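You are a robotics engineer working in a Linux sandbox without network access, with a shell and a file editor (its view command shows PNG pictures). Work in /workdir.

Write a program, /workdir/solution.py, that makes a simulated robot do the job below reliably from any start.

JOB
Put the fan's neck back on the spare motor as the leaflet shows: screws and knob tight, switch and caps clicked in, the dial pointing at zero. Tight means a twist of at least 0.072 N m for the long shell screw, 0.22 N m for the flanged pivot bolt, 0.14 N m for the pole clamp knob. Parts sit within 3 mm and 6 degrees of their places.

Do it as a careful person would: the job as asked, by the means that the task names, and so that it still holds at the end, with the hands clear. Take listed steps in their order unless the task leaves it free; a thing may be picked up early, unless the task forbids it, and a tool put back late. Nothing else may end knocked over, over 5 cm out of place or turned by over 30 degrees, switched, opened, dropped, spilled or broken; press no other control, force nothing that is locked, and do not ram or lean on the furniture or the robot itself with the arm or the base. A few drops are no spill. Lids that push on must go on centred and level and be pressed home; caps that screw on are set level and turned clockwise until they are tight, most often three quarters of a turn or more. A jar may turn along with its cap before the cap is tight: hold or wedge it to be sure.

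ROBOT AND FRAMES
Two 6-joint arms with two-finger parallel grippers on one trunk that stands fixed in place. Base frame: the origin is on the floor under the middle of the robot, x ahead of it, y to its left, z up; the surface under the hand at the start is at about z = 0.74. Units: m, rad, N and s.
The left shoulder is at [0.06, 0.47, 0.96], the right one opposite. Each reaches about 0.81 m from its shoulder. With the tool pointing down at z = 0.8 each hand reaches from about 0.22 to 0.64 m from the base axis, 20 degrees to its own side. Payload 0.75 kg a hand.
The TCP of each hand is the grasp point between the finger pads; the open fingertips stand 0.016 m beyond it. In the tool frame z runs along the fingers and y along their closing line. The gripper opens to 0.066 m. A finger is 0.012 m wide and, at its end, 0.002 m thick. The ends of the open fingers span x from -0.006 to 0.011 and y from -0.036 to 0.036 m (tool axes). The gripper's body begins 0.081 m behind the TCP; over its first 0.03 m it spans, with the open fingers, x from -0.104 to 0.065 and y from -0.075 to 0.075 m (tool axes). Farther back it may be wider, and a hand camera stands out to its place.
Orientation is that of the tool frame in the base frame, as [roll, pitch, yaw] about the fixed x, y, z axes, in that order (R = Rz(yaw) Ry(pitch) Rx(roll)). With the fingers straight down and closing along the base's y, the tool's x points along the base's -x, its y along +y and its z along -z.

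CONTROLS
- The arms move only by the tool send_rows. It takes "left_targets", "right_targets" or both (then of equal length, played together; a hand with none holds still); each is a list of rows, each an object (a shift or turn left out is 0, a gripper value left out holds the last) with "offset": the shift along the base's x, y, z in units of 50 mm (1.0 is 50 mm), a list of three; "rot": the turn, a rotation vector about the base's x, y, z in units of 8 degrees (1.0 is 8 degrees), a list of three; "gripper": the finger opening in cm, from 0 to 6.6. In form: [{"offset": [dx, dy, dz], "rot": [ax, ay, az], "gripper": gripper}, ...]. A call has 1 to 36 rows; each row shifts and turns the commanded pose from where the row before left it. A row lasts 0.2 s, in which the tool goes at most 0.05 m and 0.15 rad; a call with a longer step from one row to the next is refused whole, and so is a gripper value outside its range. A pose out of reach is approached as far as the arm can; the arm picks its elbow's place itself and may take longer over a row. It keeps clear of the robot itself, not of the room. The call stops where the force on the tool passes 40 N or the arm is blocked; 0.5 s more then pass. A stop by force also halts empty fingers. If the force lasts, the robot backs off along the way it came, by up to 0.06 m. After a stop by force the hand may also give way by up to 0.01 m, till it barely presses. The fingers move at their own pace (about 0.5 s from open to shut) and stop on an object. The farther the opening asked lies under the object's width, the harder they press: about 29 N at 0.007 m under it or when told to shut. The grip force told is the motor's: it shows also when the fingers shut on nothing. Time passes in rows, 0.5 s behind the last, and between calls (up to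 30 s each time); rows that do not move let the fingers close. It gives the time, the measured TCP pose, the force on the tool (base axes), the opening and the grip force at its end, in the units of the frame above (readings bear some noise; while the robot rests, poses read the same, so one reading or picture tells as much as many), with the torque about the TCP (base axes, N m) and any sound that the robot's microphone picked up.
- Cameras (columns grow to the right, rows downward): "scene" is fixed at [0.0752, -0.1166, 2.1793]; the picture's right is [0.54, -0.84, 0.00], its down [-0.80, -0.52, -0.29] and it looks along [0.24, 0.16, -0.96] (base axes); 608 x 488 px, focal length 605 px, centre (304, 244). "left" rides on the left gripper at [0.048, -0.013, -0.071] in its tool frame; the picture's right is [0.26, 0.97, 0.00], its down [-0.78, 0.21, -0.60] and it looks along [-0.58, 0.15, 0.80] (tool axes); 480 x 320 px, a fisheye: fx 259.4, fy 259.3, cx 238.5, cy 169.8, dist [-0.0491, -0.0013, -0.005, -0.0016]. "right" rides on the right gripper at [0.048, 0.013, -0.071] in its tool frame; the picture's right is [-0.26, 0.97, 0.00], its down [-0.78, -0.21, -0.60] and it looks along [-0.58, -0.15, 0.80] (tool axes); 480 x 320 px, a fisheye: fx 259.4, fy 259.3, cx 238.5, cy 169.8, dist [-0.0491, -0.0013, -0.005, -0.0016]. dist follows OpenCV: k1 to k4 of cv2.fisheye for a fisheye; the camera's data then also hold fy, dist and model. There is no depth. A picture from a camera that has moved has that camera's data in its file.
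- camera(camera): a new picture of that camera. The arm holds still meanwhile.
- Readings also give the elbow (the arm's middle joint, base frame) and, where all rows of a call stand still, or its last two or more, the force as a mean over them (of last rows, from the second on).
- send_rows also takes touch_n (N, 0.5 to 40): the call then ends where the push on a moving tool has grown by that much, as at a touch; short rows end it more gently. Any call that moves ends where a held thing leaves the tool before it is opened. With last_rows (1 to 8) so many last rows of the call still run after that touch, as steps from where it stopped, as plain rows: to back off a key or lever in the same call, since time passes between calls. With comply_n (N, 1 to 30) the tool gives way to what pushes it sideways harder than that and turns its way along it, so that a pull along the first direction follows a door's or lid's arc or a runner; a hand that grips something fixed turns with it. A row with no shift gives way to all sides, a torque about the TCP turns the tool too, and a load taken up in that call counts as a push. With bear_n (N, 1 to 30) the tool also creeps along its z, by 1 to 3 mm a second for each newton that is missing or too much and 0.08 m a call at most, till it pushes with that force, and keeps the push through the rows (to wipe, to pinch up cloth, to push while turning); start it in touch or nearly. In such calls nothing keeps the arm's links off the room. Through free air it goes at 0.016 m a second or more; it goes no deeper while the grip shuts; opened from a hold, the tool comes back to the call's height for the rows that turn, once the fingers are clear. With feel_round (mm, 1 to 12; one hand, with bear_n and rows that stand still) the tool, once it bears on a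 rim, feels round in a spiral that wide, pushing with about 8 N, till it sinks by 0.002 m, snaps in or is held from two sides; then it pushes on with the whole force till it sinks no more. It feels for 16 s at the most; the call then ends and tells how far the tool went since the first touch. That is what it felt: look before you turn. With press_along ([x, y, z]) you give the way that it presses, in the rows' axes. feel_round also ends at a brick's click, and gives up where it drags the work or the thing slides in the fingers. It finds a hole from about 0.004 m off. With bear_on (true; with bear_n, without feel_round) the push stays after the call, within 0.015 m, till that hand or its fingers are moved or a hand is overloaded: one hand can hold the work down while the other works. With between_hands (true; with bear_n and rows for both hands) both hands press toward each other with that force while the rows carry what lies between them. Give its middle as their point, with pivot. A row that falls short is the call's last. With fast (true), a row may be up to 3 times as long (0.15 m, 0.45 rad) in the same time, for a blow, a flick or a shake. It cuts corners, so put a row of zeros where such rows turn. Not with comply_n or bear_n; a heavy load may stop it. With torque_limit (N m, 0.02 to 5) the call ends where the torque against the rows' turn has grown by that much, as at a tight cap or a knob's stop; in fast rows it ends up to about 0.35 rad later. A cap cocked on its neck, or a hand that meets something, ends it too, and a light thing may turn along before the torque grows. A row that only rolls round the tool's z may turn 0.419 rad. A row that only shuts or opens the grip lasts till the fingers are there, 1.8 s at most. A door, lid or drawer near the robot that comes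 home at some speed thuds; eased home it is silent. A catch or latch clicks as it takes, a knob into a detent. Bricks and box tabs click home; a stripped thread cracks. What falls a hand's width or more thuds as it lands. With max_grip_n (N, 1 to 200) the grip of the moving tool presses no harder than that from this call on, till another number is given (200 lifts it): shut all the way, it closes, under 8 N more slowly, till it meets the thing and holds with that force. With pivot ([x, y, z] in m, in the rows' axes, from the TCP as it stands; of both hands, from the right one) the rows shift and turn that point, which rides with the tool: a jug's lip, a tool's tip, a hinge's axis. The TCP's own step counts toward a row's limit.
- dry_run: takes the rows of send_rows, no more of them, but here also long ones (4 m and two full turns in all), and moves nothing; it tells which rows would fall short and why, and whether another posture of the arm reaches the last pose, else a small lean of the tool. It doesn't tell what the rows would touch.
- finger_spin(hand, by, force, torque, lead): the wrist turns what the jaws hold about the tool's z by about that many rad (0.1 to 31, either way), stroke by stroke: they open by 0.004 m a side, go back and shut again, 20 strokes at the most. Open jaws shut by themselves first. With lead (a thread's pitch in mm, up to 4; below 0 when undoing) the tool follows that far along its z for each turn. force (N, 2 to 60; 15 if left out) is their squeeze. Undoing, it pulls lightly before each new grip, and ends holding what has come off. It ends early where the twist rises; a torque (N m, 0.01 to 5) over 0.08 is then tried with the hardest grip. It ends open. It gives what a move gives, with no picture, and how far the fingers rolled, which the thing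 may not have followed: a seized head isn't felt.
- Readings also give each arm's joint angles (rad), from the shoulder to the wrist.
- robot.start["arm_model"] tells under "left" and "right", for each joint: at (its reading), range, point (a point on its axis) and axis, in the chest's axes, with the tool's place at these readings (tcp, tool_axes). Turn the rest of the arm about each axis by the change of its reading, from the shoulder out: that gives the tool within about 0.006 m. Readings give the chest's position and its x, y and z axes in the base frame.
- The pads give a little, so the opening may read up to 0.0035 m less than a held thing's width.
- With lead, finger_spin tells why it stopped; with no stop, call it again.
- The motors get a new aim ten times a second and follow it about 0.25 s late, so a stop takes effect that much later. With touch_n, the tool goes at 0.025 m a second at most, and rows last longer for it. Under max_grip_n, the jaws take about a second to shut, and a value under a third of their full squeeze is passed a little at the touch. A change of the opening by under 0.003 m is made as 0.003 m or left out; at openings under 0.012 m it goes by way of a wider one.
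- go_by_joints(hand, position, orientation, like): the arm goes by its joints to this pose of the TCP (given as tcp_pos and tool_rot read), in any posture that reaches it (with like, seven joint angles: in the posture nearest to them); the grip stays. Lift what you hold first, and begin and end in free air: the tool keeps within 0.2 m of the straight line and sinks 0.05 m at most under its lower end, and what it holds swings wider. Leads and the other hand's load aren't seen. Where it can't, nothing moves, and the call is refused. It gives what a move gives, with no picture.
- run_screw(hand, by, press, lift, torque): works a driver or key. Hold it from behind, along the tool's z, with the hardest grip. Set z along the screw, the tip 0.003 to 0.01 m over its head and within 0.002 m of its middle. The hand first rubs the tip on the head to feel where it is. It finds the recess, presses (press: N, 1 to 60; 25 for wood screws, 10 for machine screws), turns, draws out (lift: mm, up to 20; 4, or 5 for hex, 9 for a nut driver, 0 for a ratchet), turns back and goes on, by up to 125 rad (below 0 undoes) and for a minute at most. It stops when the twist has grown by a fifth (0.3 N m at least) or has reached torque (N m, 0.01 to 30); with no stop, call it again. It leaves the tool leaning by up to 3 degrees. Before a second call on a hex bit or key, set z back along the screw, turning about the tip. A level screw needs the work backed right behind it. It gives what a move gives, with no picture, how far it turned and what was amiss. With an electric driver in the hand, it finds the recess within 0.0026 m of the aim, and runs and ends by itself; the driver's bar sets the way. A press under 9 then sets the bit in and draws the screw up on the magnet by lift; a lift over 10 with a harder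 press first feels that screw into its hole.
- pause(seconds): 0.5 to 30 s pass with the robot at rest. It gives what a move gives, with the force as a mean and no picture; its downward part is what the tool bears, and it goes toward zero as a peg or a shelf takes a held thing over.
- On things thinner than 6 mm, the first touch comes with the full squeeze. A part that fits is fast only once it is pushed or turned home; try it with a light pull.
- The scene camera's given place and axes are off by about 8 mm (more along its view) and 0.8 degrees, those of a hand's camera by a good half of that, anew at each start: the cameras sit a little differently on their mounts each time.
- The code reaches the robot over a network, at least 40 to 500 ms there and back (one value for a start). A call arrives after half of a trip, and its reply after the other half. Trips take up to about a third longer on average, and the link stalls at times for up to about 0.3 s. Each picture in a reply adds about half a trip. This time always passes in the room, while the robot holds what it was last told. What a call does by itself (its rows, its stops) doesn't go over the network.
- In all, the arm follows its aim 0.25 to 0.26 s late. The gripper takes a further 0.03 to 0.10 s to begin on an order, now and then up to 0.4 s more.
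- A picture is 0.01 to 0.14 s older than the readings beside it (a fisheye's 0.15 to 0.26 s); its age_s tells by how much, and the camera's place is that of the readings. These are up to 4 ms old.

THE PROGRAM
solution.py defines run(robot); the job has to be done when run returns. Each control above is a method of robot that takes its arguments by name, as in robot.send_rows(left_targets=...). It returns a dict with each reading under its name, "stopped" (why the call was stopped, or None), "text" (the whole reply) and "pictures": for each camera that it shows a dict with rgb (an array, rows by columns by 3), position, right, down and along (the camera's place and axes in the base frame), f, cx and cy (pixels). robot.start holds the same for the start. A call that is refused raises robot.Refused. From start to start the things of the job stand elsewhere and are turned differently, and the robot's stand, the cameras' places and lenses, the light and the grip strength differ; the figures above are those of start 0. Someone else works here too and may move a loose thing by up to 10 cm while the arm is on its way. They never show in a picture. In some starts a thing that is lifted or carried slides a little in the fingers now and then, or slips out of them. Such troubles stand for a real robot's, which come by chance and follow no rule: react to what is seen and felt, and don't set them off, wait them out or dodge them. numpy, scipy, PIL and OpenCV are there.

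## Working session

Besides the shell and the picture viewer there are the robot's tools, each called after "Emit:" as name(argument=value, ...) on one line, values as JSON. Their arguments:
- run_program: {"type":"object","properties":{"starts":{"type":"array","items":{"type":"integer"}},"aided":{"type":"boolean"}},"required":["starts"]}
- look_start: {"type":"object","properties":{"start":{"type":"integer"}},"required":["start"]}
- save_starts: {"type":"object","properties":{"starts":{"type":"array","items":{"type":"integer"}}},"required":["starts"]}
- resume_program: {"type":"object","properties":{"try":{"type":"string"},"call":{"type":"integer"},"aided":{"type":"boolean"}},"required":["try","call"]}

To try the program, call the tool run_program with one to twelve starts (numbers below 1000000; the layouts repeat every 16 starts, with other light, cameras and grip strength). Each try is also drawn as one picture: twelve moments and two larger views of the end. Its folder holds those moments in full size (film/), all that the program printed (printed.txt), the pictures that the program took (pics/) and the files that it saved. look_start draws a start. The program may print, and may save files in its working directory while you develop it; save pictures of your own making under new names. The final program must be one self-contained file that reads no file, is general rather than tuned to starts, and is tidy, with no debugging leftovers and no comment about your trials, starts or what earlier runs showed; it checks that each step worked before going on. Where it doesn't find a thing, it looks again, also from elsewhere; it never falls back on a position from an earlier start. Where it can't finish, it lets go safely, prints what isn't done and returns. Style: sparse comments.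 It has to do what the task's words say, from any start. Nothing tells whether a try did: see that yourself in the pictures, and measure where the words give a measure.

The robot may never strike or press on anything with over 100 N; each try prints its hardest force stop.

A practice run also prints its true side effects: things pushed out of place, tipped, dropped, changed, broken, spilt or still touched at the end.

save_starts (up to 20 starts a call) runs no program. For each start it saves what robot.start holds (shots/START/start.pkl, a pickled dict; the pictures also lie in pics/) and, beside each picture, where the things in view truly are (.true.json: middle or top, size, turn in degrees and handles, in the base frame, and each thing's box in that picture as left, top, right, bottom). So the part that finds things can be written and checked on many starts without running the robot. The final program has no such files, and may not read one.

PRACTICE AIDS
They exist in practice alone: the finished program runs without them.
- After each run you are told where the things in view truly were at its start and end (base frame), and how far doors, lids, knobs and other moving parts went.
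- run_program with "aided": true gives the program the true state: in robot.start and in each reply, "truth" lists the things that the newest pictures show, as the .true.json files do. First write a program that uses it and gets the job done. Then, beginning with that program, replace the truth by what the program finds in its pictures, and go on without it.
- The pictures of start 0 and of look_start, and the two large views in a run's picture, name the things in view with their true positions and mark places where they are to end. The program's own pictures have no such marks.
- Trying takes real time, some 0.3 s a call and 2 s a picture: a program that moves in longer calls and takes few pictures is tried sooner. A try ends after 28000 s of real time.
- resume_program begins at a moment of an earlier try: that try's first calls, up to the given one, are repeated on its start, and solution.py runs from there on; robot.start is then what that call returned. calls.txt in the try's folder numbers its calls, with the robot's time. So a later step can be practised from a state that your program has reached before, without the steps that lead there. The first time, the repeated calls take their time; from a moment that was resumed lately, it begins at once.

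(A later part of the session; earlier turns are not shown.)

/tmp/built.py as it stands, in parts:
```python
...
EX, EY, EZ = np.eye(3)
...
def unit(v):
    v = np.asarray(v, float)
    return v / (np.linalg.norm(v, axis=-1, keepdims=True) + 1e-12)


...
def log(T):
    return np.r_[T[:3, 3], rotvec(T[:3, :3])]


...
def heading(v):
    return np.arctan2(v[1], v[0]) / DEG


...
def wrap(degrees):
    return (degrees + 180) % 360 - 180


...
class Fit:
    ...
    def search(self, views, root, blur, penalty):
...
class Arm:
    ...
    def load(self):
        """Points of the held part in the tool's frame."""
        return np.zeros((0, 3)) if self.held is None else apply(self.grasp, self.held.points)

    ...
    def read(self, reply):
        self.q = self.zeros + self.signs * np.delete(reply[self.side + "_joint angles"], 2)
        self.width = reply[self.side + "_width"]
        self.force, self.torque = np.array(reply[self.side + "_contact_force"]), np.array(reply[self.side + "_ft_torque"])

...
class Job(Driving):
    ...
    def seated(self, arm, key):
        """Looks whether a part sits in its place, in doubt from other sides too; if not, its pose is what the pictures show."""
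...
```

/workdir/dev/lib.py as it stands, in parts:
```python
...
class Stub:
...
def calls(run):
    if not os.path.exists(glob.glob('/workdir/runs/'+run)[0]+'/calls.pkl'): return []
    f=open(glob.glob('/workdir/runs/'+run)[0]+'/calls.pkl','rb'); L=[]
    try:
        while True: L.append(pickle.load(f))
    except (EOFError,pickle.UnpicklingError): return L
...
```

View /workdir/v/a.png

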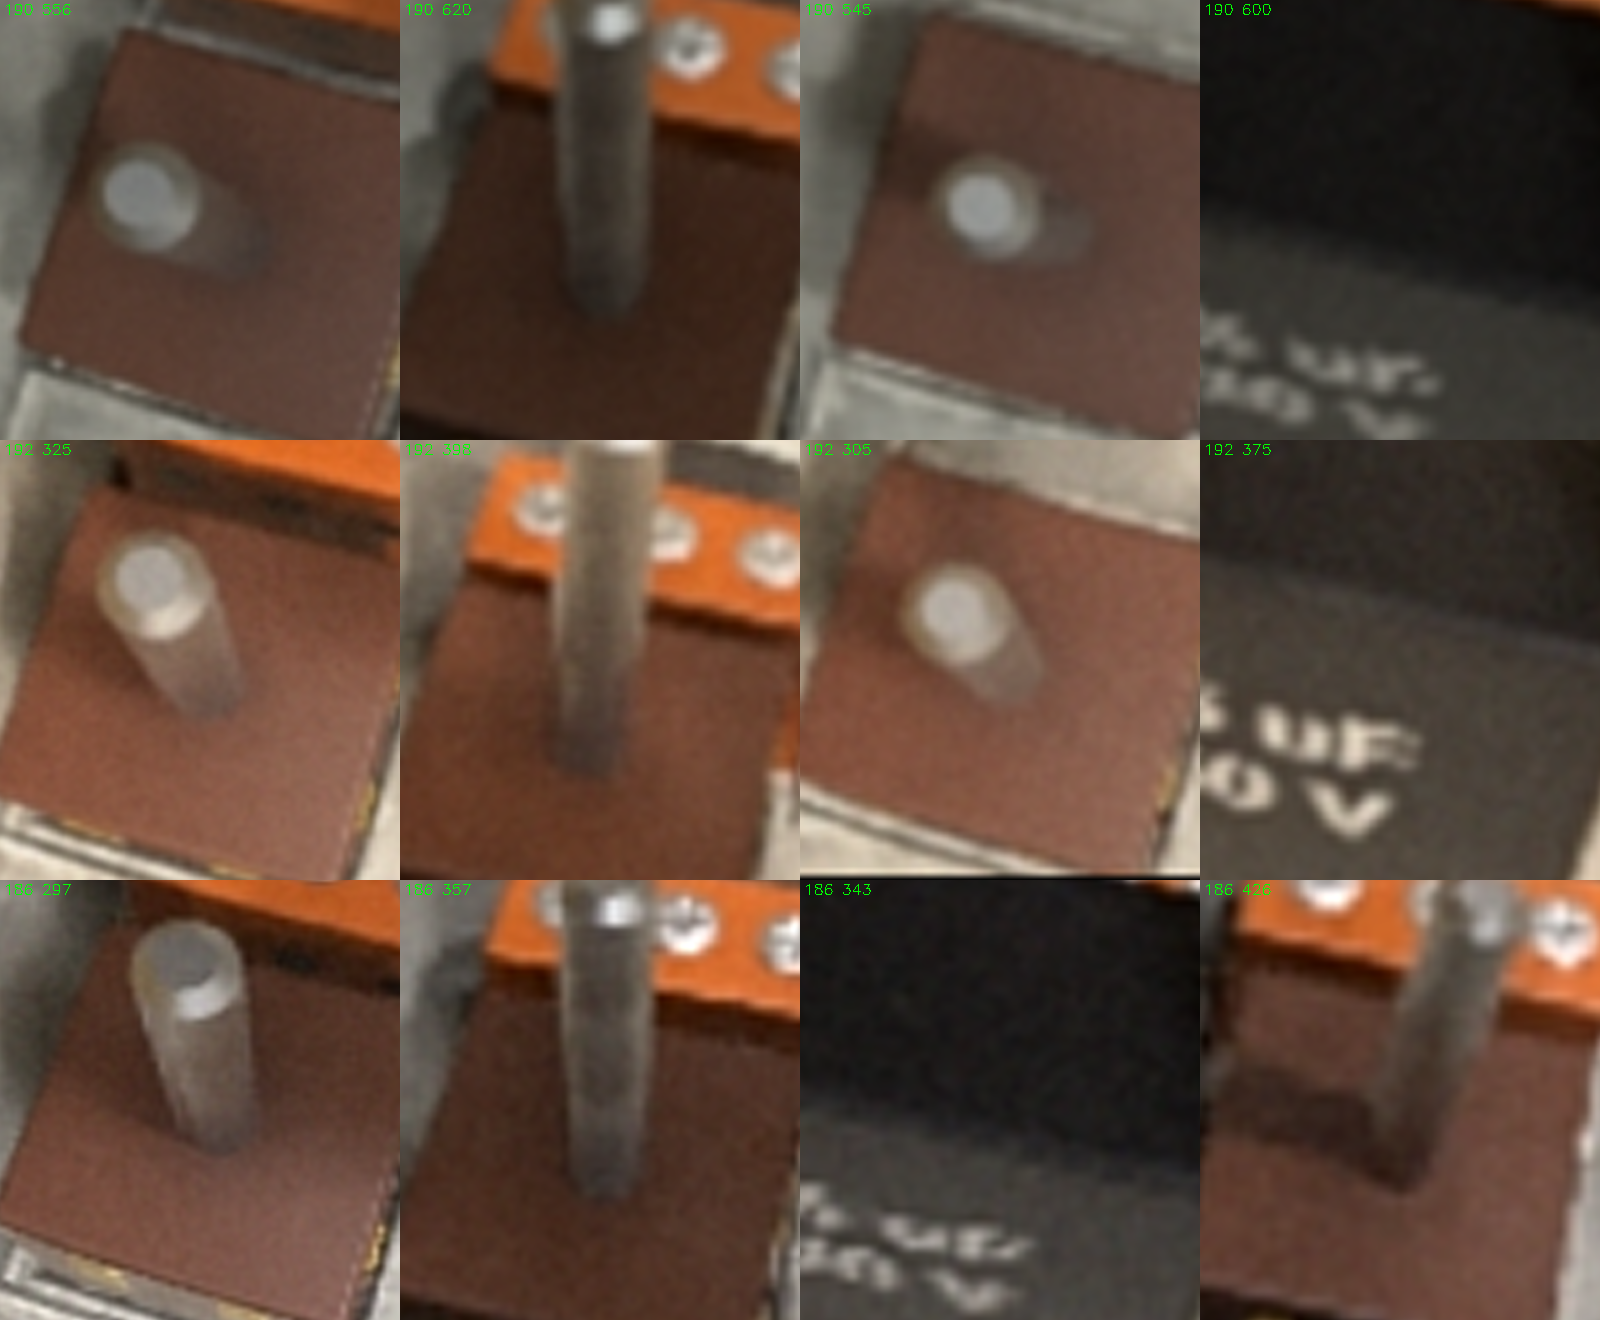

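```bash
cd /workdir/dev; export OMP_NUM_THREADS=1 OPENBLAS_NUM_THREADS=1
cat > z2.py <<'EOF'
from lib import *
for d in sorted(glob.glob('/workdir/runs/04[012]_*')):
    run=d.split('/')[-1]
    if not os.path.exists(d+'/state_turn_bolt.pkl'): continue
    L=[m.groups() for l in open(d+'/log.txt') if (m:=re.search(r'(\d+) \d+s (.*)',l))]
    i0=[i for i,(n,t) in enumerate(L) if t.startswith('STEP bolt')][0]
    ins=[i for i,(n,t) in enumerate(L) if i>i0 and t.startswith('inserted')]
    if not ins: continue
    g=[i for i,(n,t) in enumerate(L) if i0<i<ins[0] and t.startswith('gripped')][-1]
    r=[i for i,(n,t) in enumerate(L) if i0<i<g and t.startswith('refine')][-1]
    c=[i for i,(n,t) in enumerate(L) if g<i<ins[0] and t.startswith('grasp')]
    S=pickle.load(open(d+'/state_turn_bolt.pkl','rb')); job=Job(Stub(S['start']))
    for a,x in zip(job.arms,S['arms']): a.__dict__.update(x)
    C={n:(name,k,rr) for n,name,k,rr in calls(run)}
    if not C: continue
    ng=int(L[g][0]); arm=job.arms['right_targets' in C[ng][1]]; arm.read(C[ng][2]); Tg=arm.tool
    ns=int(L[c[-1]][0]); arm.read(C[ns-1][2]); Ts=arm.tool
    v=lambda t,key:np.array([float(x) for x in re.search(key+r' ?(\S+)',t).group(1).split(',')])
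    e=v(L[g][1],'gripped'); vis=v(L[r][1],'est-true'); es=v(L[c[-1]][1],'est-true'); rz=v(L[g][1],'rot')
    tr=[t for t in C[int(L[r][0])][2]['truth'] if 'bolt' in t['name']]
    hy=wrap(2*(tr[0]['yaw']-heading(Tg[:3,1])))/2 if tr else 99
    print(run[-12:],'off y %.1f vis y %.1f'%(e@Tg[:3,1],vis@Tg[:3,1]),'head %.0f'%hy,'| seat est-true y %.1f x %.1f'%(es@Ts[:3,1],es@unit(np.cross(Ts[:3,1],EZ))),re.search(r'tilt \S+',L[c[-1]][1]).group(0),'tries',len([i for i in ins if i<[j for j,(n,t) in enumerate(L) if t.startswith('STEP turn_bolt')][0]]),'moved',[L[i][1].split('moved ')[1].split()[1] for i in c])
EOF
python z2.py; grep -h REVERSED ../runs/0{38,39,40,41,42}_*/log.txt | grep -o "refine.*" | cut -c1-150
```

```text
040_start160 off y 0.6 vis y 0.1 head -59 | seat est-true y -0.4 x -0.4 tilt 1/3 tries 1 moved ['-2.0,-0.0,0.1', '-1.4,-0.5,-0.0']
040_start161 off y -0.7 vis y 1.4 head -58 | seat est-true y 1.2 x 0.3 tilt 1/5 tries 3 moved ['-2.5,-1.4,0.1', '0.0,-0.5,0.0']
040_start162 off y 0.9 vis y 0.4 head -54 | seat est-true y -0.7 x -0.1 tilt 4/3 tries 1 moved ['-0.3,2.4,0.2', '3.8,0.9,-0.0']
040_start163 off y -0.1 vis y 0.1 head 58 | seat est-true y 0.2 x 1.2 tilt 2/2 tries 1 moved ['-1.9,-1.8,0.4', '-2.2,0.6,-0.0']
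040_start164 off y -1.8 vis y 0.4 head 59 | seat est-true y -0.6 x 0.3 tilt 2/0 tries 1 moved ['0.0,1.1,-3.0', '-0.4,-1.7,0.0']
040_start166 off y 0.4 vis y 0.6 head -50 | seat est-true y -0.1 x 0.4 tilt 2/5 tries 14 moved ['-0.4,-1.2,3.3', '-1.9,1.3,-0.0']
040_start167 off y -0.9 vis y 1.4 head 1 | seat est-true y 0.6 x 0.3 tilt 2/2 tries 1 moved ['-0.8,1.1,-0.6', '1.2,0.6,0.0']
040_start168 off y 0.1 vis y 0.5 head -60 | seat est-true y 0.7 x 0.6 tilt 2/4 tries 4 moved ['0.3,-2.8,0.6', '1.6,0.4,-0.0']
040_start169 off y 0.8 vis y 0.9 head -60 | seat est-true y 0.7 x 0.9 tilt 3/4 tries 5 moved ['0.1,-1.5,0.2', '2.9,0.6,0.0']
040_start172 off y -0.6 vis y 0.1 head 23 | seat est-true y 0.3 x -0.5 tilt 8/10 tries 1 moved ['3.8,4.9,2.1', '8.1,0.6,0.0']
refine switch n 169 score 0.52 moved 16.4,-0.9,-16.8 -1.6,-89.5,1.9 est-true 16.6,0.8,-16.8 tilt 179/90 yaw -180/-180.0 REVERSED
refine switch n 168 score 0.61 moved 4.6,-16.4,-17.2 -88.8,-13.1,-2.3 est-true 3.7,-17.3,-18.2 tilt 179/90 yaw 97/97.0 REVERSED
refine switch n 166 score 0.65 moved 0.4,-16.6,-17.4 -89.7,-0.5,-1.4 est-true 1.7,0.6,-35.1 tilt 179/0 yaw 90/-90.0 REVERSED
refine switch n 301 score 0.40 moved -16.6,-0.9,17.0 2.3,-88.8,0.0 est-true -17.4,-1.2,16.8 tilt 2/90 yaw -180/-180.0 REVERSEDTraceback (most recent call last):
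  File "/workdir/dev/z2.py", line 17, in <module>
    ns=int(L[c[-1]][0]); arm.read(C[ns-1][2]); Ts=arm.tool
             ~^^^^
IndexError: list index out of range
```

```bash
cd /workdir; ls; ls src dev
```

```text
cases
dev
pics
runs
shots
solution.py
src
src_031
src_033
src_034
src_035
src_037
src_038
src_040
src_040b
src_041
src_042
start0
v
dev:
L
a2.py
a3.py
a4.py
a5.py
a6.py
a7.py
a8.py
aid.py
am.pkl
am.py
am2.py
am3.py
ba.py
base0.py
col0.py
d1.py
e1.py
e2.py
e3.py
e4.py
ed.py
fing.pkl
found
fr.py
g1.py
g10.py
g11.py
g12.py
g2.py
g3.py
g4.py
g5.py
g6.py
g7.py
g8.py
g9.py
hooks.py
j1.py
j2.py
k1.py
k2.py
k3.py
k4.py
k5.py
k6.py
k7.py
kin0.py
lg.py
lib.py
m_aided.py
m_e5.py
m_hand.py
m_job.py
m_rec.py
m_x.py
mk.py
ov.py
p1.py
p10.py
p11.py
p12.py
p13.py
p14.py
p15.py
p2.py
p3.py
p4.py
p5.py
p6.py
p7.py
p8.py
p9.py
q.py
refit.py
replay.py
s1.py
s10.py
s11.py
s12.py
s2.py
s3.py
s4.py
s5.py
s6.py
s7.py
s8.py
s9.py
sfm.py
smoke.py
smoke2.py
state_5_0.pkl
state_5_11.pkl
state_5_7.pkl
sw.py
t1.py
t2.py
t3.py
t4.py
t5.py
t6.py
t7.py
t8.py
t9.py
tl.py
u1.py
u2.py
u3.py
u4.py
u5.py
unused.py
vis0.py
w1.py
w2.py
w3.py
w4.py
w5.py
w6.py
x1.py
x2.py
x3.py
x4.py
x5.py
x6.py
x7.py
x8.py
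x9.py
y1.py
y10.py
y2.py
y3.py
y4.py
y5.py
y6.py
y7.py
y8.py
y9.py
z1.py
z2.py

src:
a_geom.py
b_shapes.py
c_vision.py
d_arm.py
e_parts.py
f_room.py
g_hands.py
h_search.py
i_driver.py
j_job.py
mk.py final [path] written
Run 038 (128 129 131 133 135 136 138-143 aided): OK 129,138,139,141,142,143; switch insertion loops 128,131,135,140; bolt 133; dial 136
fixed: switch stays (0,-90), same_side_up, mistaken
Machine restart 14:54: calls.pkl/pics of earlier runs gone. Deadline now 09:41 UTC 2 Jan
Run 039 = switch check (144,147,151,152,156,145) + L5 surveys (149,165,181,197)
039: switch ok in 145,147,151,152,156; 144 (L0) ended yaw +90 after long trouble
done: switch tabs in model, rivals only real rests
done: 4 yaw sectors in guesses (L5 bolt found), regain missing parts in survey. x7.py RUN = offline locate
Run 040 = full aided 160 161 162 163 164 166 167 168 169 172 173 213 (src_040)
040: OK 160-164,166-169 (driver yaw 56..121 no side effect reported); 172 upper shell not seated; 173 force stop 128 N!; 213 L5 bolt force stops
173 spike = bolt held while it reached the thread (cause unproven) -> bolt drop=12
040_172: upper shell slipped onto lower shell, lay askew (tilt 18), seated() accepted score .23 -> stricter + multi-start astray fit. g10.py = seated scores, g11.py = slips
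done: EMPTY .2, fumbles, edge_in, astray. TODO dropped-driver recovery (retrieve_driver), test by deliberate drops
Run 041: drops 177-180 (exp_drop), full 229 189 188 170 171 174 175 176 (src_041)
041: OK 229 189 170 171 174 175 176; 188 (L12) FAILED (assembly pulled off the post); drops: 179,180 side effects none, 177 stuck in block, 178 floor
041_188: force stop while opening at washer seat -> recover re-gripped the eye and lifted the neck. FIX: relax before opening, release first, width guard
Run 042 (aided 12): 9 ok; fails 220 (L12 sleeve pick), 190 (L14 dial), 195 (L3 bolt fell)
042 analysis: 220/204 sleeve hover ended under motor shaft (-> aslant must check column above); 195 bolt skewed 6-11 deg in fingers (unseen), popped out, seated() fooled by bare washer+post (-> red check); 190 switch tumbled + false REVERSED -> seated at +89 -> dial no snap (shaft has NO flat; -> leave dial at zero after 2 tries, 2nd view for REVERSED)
```

```bash
cd /workdir; cat src/g_hands*
```

```text
# ---------------------------------------------------------------- taking and setting down

EMPTY = 0.2 * MM


def peck(misses):
    """How far aside to aim after so many misses."""
    return turn(EZ, 137.5 * misses)[:3, 0] * 0.6 * MM * max(misses % 16 - 2, 0) ** 0.5


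def shank_merits(picture, poses):
    """How well a screw's shank lies on edges and ends where they end, for a stack of its poses in the camera's frame."""
    tip, axis = poses[:, None, :3, 3], poses[:, None, :3, 2]
    across, arc = unit(np.cross(tip, axis)) * 2.4 * MM, np.linspace(0, np.pi, 12)[:, None]
    shank, strengths, lengths = tip + axis * np.linspace(0, 34, 40)[:, None] * MM, [], []
    for points in (shank + across, shank - across, tip + across * np.cos(arc) + np.cross(across, axis) * np.sin(arc)):
        uv = picture.project(points)
        steps = np.diff(uv, axis=1)
        strengths.append(sum(picture.support(uv[:, 1:] - steps / 2, steps[..., ::-1] * [1, -1], blur) / 255 for blur in (0, 1)))
        lengths.append(np.linalg.norm(steps, axis=-1))
    usual = (strengths[0] + strengths[1])[:, 15:].mean(1).max() / 2 + 1e-3
    return sum(weight * ((strength / usual - 0.45) * length).sum(1) for strength, length, weight in zip(strengths, lengths, (1, 1, 2)))


class Hands(Room):
    """Looks, takes parts and sets them down."""

    def parked(self, arm):
        return arm.nominal_joints(pose([0.3, arm.shoulder[1], TABLE + 0.27]) @ DOWN)

    def go(self, arm, T, opening=None):
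        for other in self.arms:
            if other is not arm and other.held is None:
                self.park(other)
        q = arm.joints(T)
        if not arm.allows(q):
            raise Trouble("that lies out of reach")
        self.travel(arm, q, opening)

    def park(self, arm):
        if np.abs(arm.q - self.parked(arm))[:3].max() > 0.1:
            self.travel(arm, np.r_[self.parked(arm)[:5], np.clip(arm.q[5], -0.5, 0.5)])

    def sight_bench(self, picture):
        arm = picture.arm
        arm.place(picture)
        search = WIDE_SEARCH if len(arm.sightings) < 10 else {}
        return arm.learn(picture, self.bench.T, arm.compare(picture, self.bench.shape, self.bench.T, self.things(self.bench), **search))

    def look(self, arm):
        picture = arm.picture()
        if arm.held is not None:
            picture.blockers.append((arm.held.shape, inv(arm.eye(None)) @ arm.grasp))
        self.sight_bench(picture)
        return picture

    def refine(self, part, pictures, mm, degrees, blurs=(2, 1)):
        fit = Fit(part.shape, part.T, part.doubt(part.T, mm, degrees, rolled=10), pictures, self.things(part), blurs)
        note("refine", part, pictures, fit)
        if fit.count > 20 and fit.score > 0.25:
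            part.T = fit.T
        return fit

    def check_grasp(self, arm, picture, *guesses):
        """Measures how the held part sits in the fingers. It may have slid there, a big part farther than a small one."""
        def fitted(grasp, blurs, mm, degrees):
            return Fit(part.shape, tool @ grasp, part.doubt(grasp, mm, degrees, PAD), [picture], self.things(), blurs)

        def merit(fit):
            between_pads = part.shape.distance(apply(inv(fit.T) @ tool, pads)).min(1).max() < 1.5 * MM
            return (fit.score - 0.1) * min(fit.count, 1.2 * usual) ** 0.5 * between_pads

        part, tool, slide = arm.held, arm.true(picture.q), min(arm.width / (10 * MM), 2.5)
        pads = np.array([HAND[:18:2, :3] + EY * side * arm.width / 2 for side in (1, -1)])
        picture.blockers.pop()
        fit = fitted(arm.grasp, (2, 1), (0.3 * slide + 0.1, 0.25, 0.3 * slide + 0.1), (1.2, 2.5, 1.5))
        usual = max(fit.count, 40)
        far = [shift(z=z * slide) @ about(PAD, EY * a * DEG) @ arm.grasp for z, a in ((-2.4, 0), (2.4, 0), (4.8, 0), (0, -18), (0, 18))]
        for grasps, odds in () if part.slender else (((arm.grasp, *guesses), 1.2), (far, 1.4)):
            slid = max((fitted(grasp, (3, 2, 1), (slide - 0.3, 0.3, slide - 0.3), (1.7 * slide, 10, 2.5)) for grasp in grasps), key=merit)
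            if merit(slid) > odds * merit(fit) + 0.5:
                fit = slid
        note("grasp", part, [picture], fit, tool @ arm.grasp)
        if fit.count > 15 and fit.score > 0.2:
            arm.grasp = inv(tool) @ fit.T
        elif arm.width < EMPTY:
            raise Trouble(f"the {part.name} isn't in the fingers")
        picture.blockers.append((part.shape, inv(arm.eye(None)) @ arm.grasp))

    def check_screw(self, arm):
        """Measures how a held screw hangs, from either side of where the hand is, since the hole below would pass for its tip."""
        part, here, pictures = arm.held, arm.tool, []
        for side in (1, -1):
            arm.glide(here @ shift(y=13 * side), rest=1)
            pictures.append(self.look(arm))
        pitches, yaws = (a.ravel() * DEG for a in np.meshgrid(np.arange(-40, 40.1, 0.5), np.arange(-4, 4.1, 0.4)))
        grasps = pose(PAD) @ spun(0, yaws) @ spun(1, pitches) @ pose(-PAD) @ arm.grasp
        merits = sum(shank_merits(picture, inv(arm.eye(None)) @ grasps) for picture in pictures)
        grasp = grasps[(merits - 2 * np.log1p((pitches / (5 * DEG)) ** 2)).argmax()]
        riding = [copy.copy(picture) for picture in pictures]
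        for picture in riding:
            picture.T, picture.blockers = arm.eye(arm.q), picture.blockers[:2]
        fit = Fit(part.shape, arm.tool @ grasp, part.doubt(grasp, 0.3, (0.5, 0.7, 1.5), PAD), riding, [], (), (2, 1.5))
        note("grasp", part, riding, fit, arm.tool @ arm.grasp, "merit %.0f" % merits.max())
        arm.grasp = inv(arm.tool) @ fit.T
        return pictures

    def seat_of(self, key):
        seat = SEATS[key]
        return self.parts.get(seat.base, self.bench).T @ seat.T

    def check_seat(self, arm, key):
        """Measures afresh what the hand holds and the shell that bears a part's seat."""
        if arm.held is not None and arm.held.slender:
            pictures = self.check_screw(arm)
        else:
            pictures = [self.look(arm)]
            if arm.held is not None:
                self.check_grasp(arm, *pictures)
        if SEATS[key].base:
            shell, level = self.parts[SEATS[key].base], self.seat_of(SEATS[key].base)
            shell.T = level @ exp(log(inv(level) @ shell.T) * [1, 1, 0.5, 0.5, 0.5, 1])
            self.refine(shell, pictures, (0.4, 0.7, 0.2), 0.3)
        return pictures

    def hover(self, arm, T, opening, least=25 * MM):
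        """The lowest pose over T from which the hand can travel; where straight up lies out of reach, the shoulder alone lifts it."""
        heights = least + np.arange(0, 60, 5) * MM
        q = arm.joints(np.array([lifted(T, height) for height in heights]))
        q = np.where(arm.allows(q)[:, None], q, arm.joints(T) - np.outer(heights / REACH, np.eye(6)[1]))
        above = arm.true(q[self.clearance(arm, q, opening, self.things(), arm.load, 18 * MM).argmax()])
        return above if apply(T, PAD)[2] > TABLE + 62 * MM or self.in_hole(arm, T) else self.aslant(arm, T, opening, above)

    def in_hole(self, arm, T):
        return arm.held is not None and self.distance(apply(T, arm.load), [(self.bench.shape, self.bench.T)]).min() < -3 * MM

    def aslant(self, arm, T, opening, above):
        """Where something overhangs the way from T to a pose above, the end of a better way."""
        def spare(end):
            q = arm.joints(np.array([between(T, end, share) for share in np.linspace(0, 1, 21)]))
            return self.clearance(arm, q, opening, self.things(), arm.load, 18 * MM) - (arm.stretch(q) > REACH) - ~arm.allows(q[-1])

        def worth(end):
            room = spare(end)
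            return np.minimum(room - 5 * MM, 0).sum() + room[-1] / 2 - norm((end - T)[:3, 3]) / 30

        room = spare(above)
        if (room > np.minimum(np.maximum.accumulate(room), 4 * MM) - 1 * MM).all():
            return above
        ways = itertools.product((30, 45, 65), (25, 45, 70), range(0, 360, 30))
        return max([above, *(pose(turn(EZ, yaw)[:3, :3] @ [aside, 0, up] * MM) @ T for up, aside, yaw in ways)], key=worth)

    def stance(self, point, tip=TIP, hover=30 * MM, arms=None, roll=0.0):
        """The arm and the pose with which a tip of the tool reaches a point most upright."""
        aslant = pose(R=rot(np.cross(unit(tip + EZ * self.busy.links[2]), EZ))) @ pose(-tip)
        for lean in np.arange(0, 30, 0.5):
            for arm in sorted(arms or self.arms, key=lambda arm: norm(point - arm.shoulder)):
                T = pose(point) @ turn(EZ, heading(point - arm.shoulder)) @ turn(EY, -lean) @ DOWN @ spun(2, roll) @ aslant
                if arm.stretch(arm.joints(lifted(T, hover))) < REACH - 3 * MM:
                    return arm, T
        raise Trouble("that lies out of reach")

    def roomiest(self, arm, T, least, most, things, enough=2 * MM):
        """The widest opening for which the fingers have room."""
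        openings = np.minimum(np.linspace(most, least, 7), WIDEST)
        return openings[self.clearance(arm, np.tile(arm.joints(T), (7, 1)), openings, things, enough=enough).round(4).argmax()]

    def come_down(self, arm, T, above, point=PAD, opening=None, within=0.45 * MM):
        """Stops a height over T, from where a dip takes a point of the tool to its place."""
        q = arm.joints(T)
        before = arm.true(q + np.eye(6)[1] * above / arm.jacobian(q, point)[2, 1])
        if arm.height(before) > 12 * MM:
            arm.glide(lifted(before, 8 * MM), 12 * MM, opening=opening)
        if opening is not None or norm(apply(before - arm.tool, point)) > 2.5 * MM:
            arm.glide(before, 3 * MM, opening=opening)
        arm.settle(T, point, within)
        note("settled", arm, T, point)

    def edge_in(self, arm, T, opening, things):
        """Where the way down to T is narrow, goes most of it in small, exact steps."""
        way = np.array([between(arm.tool, T, share) for share in np.linspace(0, 1, 4 + int(arm.height(T) / (6 * MM)))])[1:-2]
        narrow = self.clearance(arm, arm.joints(way), opening, things) < 2 * MM
        for step in way[max(narrow.argmax() - 1, 0):] if narrow.any() else ():
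            arm.glide(step, 12 * MM, opening=opening)
            arm.trim(step)
            note("gripped", arm, step, PAD)
            if arm.height(step) > 4 * MM:
                raise Trouble("something is in the hand's way")

    def lies_so(self, arm, part):
        """Measures a loose part from close by; tells whether it lies the way round that it was thought to."""
        pictures = [self.look(arm)]
        fit = self.refine(part, pictures, (1.5, 1.5, 0.5), (0.7, 0.7, 3))
        rivals = [Fit(part.shape, T, part.doubt(T, (1.5, 1.5, 0.5), (0.7, 0.7, 3)), pictures, self.things(part), (2, 1))
                  for T in (part.T @ other for other in part.mistaken) if part.resting(T)[2, :3] @ T[2, :3] > 0.9]
        best = max([fit, *rivals], key=lambda rival: rival.score * (rival.count > 0.7 * fit.count))
        if best.score > max(1.12 * fit.score, 0.35):
            note("refine", part, pictures, best, part.T, "REVERSED")
            part.T = part.facing(best.T, part.T)
            return False
        if fit.score < 0.19:
            raise Trouble(f"the {part.name} isn't where it was")
        return True

    def take(self, part, take):
        """Picks a part up, unless it proves to lie otherwise than the grip was chosen for."""
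        arm, before, width = take.arm, part.T, part.widths[take.grip]
        above = self.hover(arm, lifted(take.tool, 10 * MM), min(take.opening + 4 * MM, WIDEST), 20 * MM)
        self.go(arm, above, self.roomiest(arm, above, take.opening, WIDEST, self.things(), 15 * MM))
        if not self.lies_so(arm, part):
            return False
        T = part.T @ inv(before) @ take.tool
        if part.fold > 4 or not arm.allows(arm.joints(T)):
            T = pose(apply(T, PAD) - apply(take.tool, PAD)) @ take.tool
        opening = self.roomiest(arm, T, take.opening - 2 * MM, take.opening + 9 * MM, self.things(part))
        part.fumbles.append(T)
        self.edge_in(arm, T, opening, self.things(part))
        self.come_down(arm, T, 5 * MM, opening=opening, within=0.7 * MM)
        arm.dip(T)
        arm.grip(0)
        note("gripped", arm, T, PAD)
        if arm.width < 0.5 * width - 4 * MM or arm.width > take.opening:
            raise Trouble(f"the {part.name} isn't in the fingers")
        lying = inv(arm.tool) @ part.T
        grip = max(part.turns @ part.grips[take.grip], key=lambda grip: np.trace(lying @ grip))
        arm.held, arm.grasp, arm.span = part, pose((apply(lying @ grip, PAD) - PAD) * [1, 0, 1]) @ inv(grip), arm.width
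        if self.in_hole(arm, arm.tool):
            arm.draw_out(18 * MM, 3 * MM)
        arm.glide(self.hover(arm, lifted(T, arm.height(T)), width, 30 * MM - arm.height(T)), 10 * MM, rest=1)
        self.check_grasp(arm, self.look(arm), lying)
        part.fumbles.clear()
        return True

    def placing(self, arm, poses, lead, costs=0, leans=(2, 4, 6)):
        """The handiest of some poses for the held part, or None. At need it leans about its point `lead`, as if turned in the fingers."""
        for lean, rise in ((0, 1), (0, 4), *((lean, 4) for lean in leans)):
            tools = np.concatenate([poses @ inv(arm.grasp) @ about(apply(arm.grasp, lead), EY * way * lean * DEG) for way in (1, -1)])
            cost = self.effort(arm, lifted(tools, rise * MM), arm.width + 4 * MM, self.things(), 35).reshape(2, -1) + costs
            if np.isfinite(cost).any():
                return tools[(cost.ravel() + 0.05 * np.abs(arm.joints(tools)[:, 5] - arm.q[5])).argmin()] @ arm.grasp
        return None

    def sink(self, arm, depth, point=PAD, pace=4 * MM):
        """Lowers the tool straight by a depth, or till it bears."""
        T = lifted(arm.tool, -depth)
        for _ in range(20):
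            left = arm.height(T)
            if left < 4 * MM or arm.bears():
                break
            arm.glide(lifted(T, max(left - pace, 2 * MM)), 2 * MM, free=False)
            note("sink", arm, T, PAD)
        return arm.dip(T, point, 2)

    def press(self, arm, force, point):
        """Bears straight down through a point of the tool till a click or a force, then eases off."""
        aim = arm.aim
        with contextlib.suppress(Trouble):
            for _ in range(8):
                missing = force - arm.force[2]
                if missing < 1.5 or arm.clicked:
                    break
                arm.play([arm.aim - arm.jacobian(arm.q, point)[2] * min(0.8 * missing, 10) / STIFFNESS])
                note("press", arm, arm.tool, PAD)
            arm.play([aim])

    def withdraw(self, arm):
        """Stops bearing, opens the jaws a little, lifts them clear and opens them as far as there is room."""
        if arm.bears():
            arm.nudge(np.zeros(6), relax=True)
        T, things = arm.tool, self.things()
        if arm.held is not None:
            arm.held.T, arm.held = T @ arm.grasp, None
        with contextlib.suppress(Trouble):
            arm.grip(self.roomiest(arm, T, arm.width + 6 * MM, arm.width + 14 * MM, things))
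        above = self.hover(arm, T, WIDEST, 25 * MM)
        arm.glide(above, 8 * MM)
        arm.grip(self.roomiest(arm, above, arm.width, WIDEST, self.things(), 10 * MM))

    def set_down(self, arm, stops):
        """Sets the held part down at the best of the stops, and makes sure of how it lies."""
        part, (poses, _, remaining) = arm.held, stops
        costs = np.repeat(np.minimum(remaining, 30), part.fold)
        goal = self.placing(arm, np.concatenate(poses), part.shape.middle, costs, (4, 8, 15, 25, 40, 60))
        T = self.stance(poses[0, 0, :3, 3], arms=[arm])[1] if goal is None else goal @ inv(arm.grasp)
        jaws = HAND[:, :3] + HAND[:, 3:4] * EY * arm.width
        T = lifted(T, TABLE - min(apply(T @ arm.grasp, part.points)[:, 2].min(), apply(T, jaws)[:, 2].min()))
        self.go(arm, self.hover(arm, T, arm.width))
        self.come_down(arm, T, 5 * MM, within=3 * MM)
        arm.dip(lifted(T, -1 * MM), ticks=2)
        self.withdraw(arm)
        part.T = part.settled(part.T, TABLE)
        if self.refine(part, [self.look(arm)], (2, 2, 0.1), (0.1, 0.1, 5)).score < 0.25:
            raise Trouble(f"the {part.name} doesn't lie as it was set down")
```

```bash
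cd /workdir; cat src/j_job*
```

```text
# ---------------------------------------------------------------- the job

PUSH = 32
TIGHTENED_AFTER = dict(screw2=("screw1", "screw2"), bolt=("bolt",))


class Job(Driving):
    def insert(self, arm, key, goal):
        """Sets the held part into its seat, feeling round for it where it doesn't go in; tells whether it did."""
        part, seat = arm.held, SEATS[key]
        spin = max(part.turns, key=lambda spin: np.trace(inv(goal) @ self.seat_of(key) @ spin))
        self.go(arm, self.hover(arm, goal @ inv(arm.grasp), arm.width, seat.entry - seat.drop + 18 * MM))
        arm.clicked = False
        for _ in range(12):
            self.check_seat(arm, key)
            goal = self.placing(arm, pose(peck(part.misses) + EZ * seat.drop) @ self.seat_of(key) @ spin[None], seat.lead)
            if goal is None:
                break
            T, lead = lifted(goal, -seat.drop) @ inv(arm.grasp), apply(arm.grasp, seat.lead)
            self.come_down(arm, lifted(T, seat.entry), 4 * MM, lead)
            note("picture", arm)
            arm.dip(lifted(T, seat.entry - 2.5 * MM), lead, 2)
            self.sink(arm, arm.height(T, lead) - (seat.drop or -1.5 * MM), lead)
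            note("inserted", arm, T, lead)
            if arm.clicked or arm.height(T, lead) < seat.inside:
                if seat.push:
                    self.press(arm, PUSH, lead)
                    note("inserted", arm, T, lead)
                if seat.shallow and not arm.clicked:
                    break
                self.withdraw(arm)
                part.T, part.wound = self.seat_of(key) @ spin, 0
                return True
            part.misses += 1
            arm.glide(lifted(T, seat.entry + (8 + 6 * part.slender) * MM))
        arm.glide(self.hover(arm, arm.tool, arm.width, 10 * MM))
        return False

    def press_home(self, key):
        """Presses on a part's top with the fingertips; tells whether it clicked."""
        height, opening = SEATS[key].push
        arm, T = self.stance(apply(self.seat_of(key), EZ * height))
        self.go(arm, self.hover(arm, T, opening), opening)
        self.come_down(arm, T, 8 * MM, TIP, within=1 * MM)
        arm.clicked = False
        self.sink(arm, 10 * MM, TIP)
        self.press(arm, PUSH, TIP)
        note("inserted", arm, T, TIP)
        self.withdraw(arm)
        return arm.clicked

    def astray(self, part, T, pictures, guesses):
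        """The best fit of a part that may be off a pose; the more guesses, the farther off it is sought."""
        middle, size = apply(T, part.shape.middle), part.shape.radius / 12
        starts = [T, *(pose(size * (d[:3] * [1, 1, 0.5] + EZ)) @ about(middle, d[3:] * 10 * DEG) @ T for d in DRAWS[1:guesses])]
        fits = [Fit(part.shape, start, part.doubt(start, 3, 6), pictures, self.things(part), (3, 2, 1)) for start in starts]
        return max(fits, key=lambda fit: fit.score * fit.count ** 0.3)

    def seated(self, arm, key):
        """Looks whether a part sits in its place, in doubt from other sides too; if not, its pose is what the pictures show."""
        part, seat, pictures = self.parts[key], SEATS[key], [self.look(arm)]
        T = lifted(part.T, seat.thread.proud(part.wound) if seat.thread else 0)
        for again, least in ((True, 0.3), (False, 0.2)):
            home = Fit(part.shape, T, part.doubt(T, (0.6, 0.6, 0.6 + 2 * bool(seat.thread)), 1), pictures, self.things(part), (3, 2, 1))
            astray = self.astray(part, T, pictures, 1 if again or seat.thread else 24)
            note("refine", part, pictures, home)
            note("refine", part, pictures, astray)
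            near = norm(apply(astray.T - T, part.shape.middle)) < 2.5 * MM and angle(astray.T[:3, 2], T[:3, 2]) < 5
            good = home.score > max(least, 0.75 * astray.score) or near and astray.score > least
            if good or not again:
                part.T = home.T if good else astray.T
                part.sure = astray.score > 0.35 and (part.shape.radius > 28 * MM or not part.fumbles)
                return good
            top = np.r_[apply(T, part.shape.middle)[:2], apply(T, part.points)[:, 2].max() + 15 * MM]
            pictures += self.tour(top[None], np.ones(1), 2, 0.12)

    def confirm(self, arm, key):
        self.parts[key].fitted = self.seated(arm, key) and (not SEATS[key].push or self.press_home(key))
        return self.parts[key].fitted

    def seats(self, key):
        return lifted(self.seat_of(key), SEATS[key].drop) @ self.parts[key].turns

    def advance(self, key):
        """Moves a part one leg toward its seat; tells whether it is in there now."""
        part, seat = self.parts[key], SEATS[key]
        if part.fitted:
            return True
        if part.T is None:
            self.regain(part)
        take, stops = self.route(part, self.seats(key))
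        note("route", part, take, stops)
        if not np.isfinite(take.cost):
            return self.make_room(key)
        if not self.take(part, take):
            return False
        goal = None if stops else self.placing(take.arm, self.seats(key), seat.lead)
        if goal is None or not self.insert(take.arm, key, goal):
            self.set_down(take.arm, stops or self.stops(part, self.seats(key), self.things()))
            if goal is not None and part.mistaken:
                self.regain(part)
            return False
        part.fitted = take.arm.clicked
        return part.fitted or self.confirm(take.arm, key)

    def move_aside(self, key, obstacles=()):
        part = self.parts[key]
        take = self.snatch(part, self.things(part))
        note("route", part, take, True)
        if not np.isfinite(take.cost):
            return self.make_room(key)
        things = [*self.things(), *obstacles]
        if not self.take(part, take):
            return False
        poses, there, _ = self.stops(part, part.T[None], things, (0.3, 0.38, -0.25))
        self.set_down(take.arm, (poses, there, 3 * (poses[:, 0, 2, 2] != part.stays[0][2, 2])))
        return True

    def make_room(self, key):
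        """Moves the loose part aside that lies nearest to one which can't be taken."""
        part = self.parts[key]
        gaps = {k: self.distance(apply(part.T, part.points), [(p.shape, p.T)]).min() for k, p in self.parts.items()
                if p is not part and p.T is not None and not p.fitted and k not in SCREW_HOLES}
        for other in sorted(gaps, key=gaps.get):
            if gaps[other] < FAR and np.isfinite(self.snatch(self.parts[other], self.things(self.parts[other])).cost):
                self.persist(other, self.move_aside)
                return False
        raise Trouble(f"there is no way to take the {part.name}")

    def clear_cradle(self):
        """Moves the parts aside that the shells would come to stand over."""
        lower = self.seat_of("lower")
        shells = [(self.parts["lower"].shape, lower), (self.parts["upper"].shape, lower @ SEATS["upper"].T)]
        fixed = self.things(*self.parts.values())
        for key, part in self.parts.items():
            if part.T is None or part.fitted or key in ("lower", *SCREW_HOLES):
                continue
            if self.distance(apply(part.T, part.points), shells, 0.13).min() < 0.12:
                later = self.snatch(part, fixed + shells[:1 + (SEATS[key].base != "lower")], 4)
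                if later.cost > self.snatch(part, fixed, 4).cost + 2:
                    self.persist(key, functools.partial(self.move_aside, obstacles=shells))

    def free_hand(self, arm, seats):
        """Sets down what a hand still holds after a mishap, unless it may have caught hold of something else; tells whether it did."""
        if arm.held is not None:
            arm.grip(0)
            alone = self.distance(apply(arm.tool, TIP), self.things()) > 12 * MM
            if arm.width > EMPTY and (alone or abs(arm.width - arm.span) < 2.5 * MM):
                arm.glide(self.hover(arm, arm.tool, arm.width, 10 * MM))
                self.check_grasp(arm, self.look(arm))
                self.set_down(arm, self.stops(arm.held, seats, self.things()))
                return True
        self.withdraw(arm)
        return False

    def retrieve_driver(self):
        """Finds the dropped screwdriver and stands it in its block again."""
        driver, homes = self.driver, self.bench.T @ DRIVER_HOLE @ self.driver.turns
        for arm in self.arms:
            if arm.held is not None or arm is self.busy:
                self.free_hand(arm, homes)
        self.regain(driver)
        for _ in range(5):
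            if angle(driver.T[:3, 2], EZ) < 15:
                self.dropped = False
                return
            take, stops = self.route(driver, homes)
            note("route", driver, take, stops)
            if np.isfinite(take.cost) and self.take(driver, take):
                goal = None if stops else self.placing(take.arm, homes, EZ * COLLAR)
                if goal is None:
                    self.set_down(take.arm, stops or self.stops(driver, homes, self.things()))
                else:
                    self.sheathe_driver(take.arm, driver.facing(homes[0], goal))
        raise Trouble("the screwdriver has dropped")

    def recover(self, key):
        """Frees the hands after a mishap, and finds the part again."""
        part, arm = self.parts[key], self.busy
        holders = [arm for arm in self.arms if arm.held is self.driver]
        self.dropped |= bool(holders) and all(arm.width < EMPTY for arm in holders)
        if self.dropped:
            return self.retrieve_driver()
        if holders:
            if holders == [arm]:
                arm.rise(12 * MM)
            return
        if self.free_hand(arm, self.seats(key)) or part.fitted:
            return
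        part.sure, seat = False, self.seat_of(key)
        if part.T is not None and norm(apply(part.T - seat, part.shape.middle)[:2]) < max(8 * MM, part.shape.radius / 3):
            part.T = max(seat @ part.turns, key=lambda T: np.trace(inv(T) @ part.T))
            self.confirm(arm, key)
        if not (part.fitted or part.sure):
            self.regain(part)

    def persist(self, key, step):
        """Repeats a step till it tells that it is done, recovering from mishaps between."""
        mishaps, troubled = [], False
        note("key", key)
        for _ in range(12):
            try:
                if troubled:
                    self.recover(key)
                troubled = False
                if step(key):
                    return
            except (Trouble, self.robot.Refused) as trouble:
                note("TROUBLE", trouble)
                mishaps.append(trouble)
                troubled = True
                if len(mishaps) > 4:
                    break
        raise Trouble(mishaps[-1] if mishaps else f"the {self.parts[key].name} doesn't go into its place")

    def mount(self, key):
        return self.advance(key) and (not SEATS[key].thread or self.twirl(key))

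    def fit_part(self, key):
        if key == "lower":
            self.clear_cradle()
        self.persist(key, self.mount)
        for fastener in TIGHTENED_AFTER.get(key, ()):
            note("snapshot", "drive_" + fastener)
            self.persist(fastener, self.drive)
        self.persist(key, lambda _: self.stow_driver())

    def clear_hands(self):
        """Puts away whatever the hands hold, and takes them clear of the work."""
        with contextlib.suppress(Trouble, self.robot.Refused):
            self.stow_driver()
        for arm in sorted(self.arms, key=lambda arm: arm is not self.busy):
            self.busy = arm
            with contextlib.suppress(Trouble, self.robot.Refused):
                if arm.held is not None:
                    self.set_down(arm, self.stops(arm.held, arm.held.T[None], self.things()))
            with contextlib.suppress(Trouble, self.robot.Refused):
                self.park(arm)


def run(robot):
    job, steps = Job(robot), list(SEATS)
    try:
        job.survey()
        while steps:
            job.fit_part(steps[0])
            steps.pop(0)
        print("The neck is on the motor.")
    except (Trouble, robot.Refused) as trouble:
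        print(f"Stopped: {trouble}. Not done: {', '.join(job.parts[key].name for key in steps)}.")
    job.clear_hands()
```

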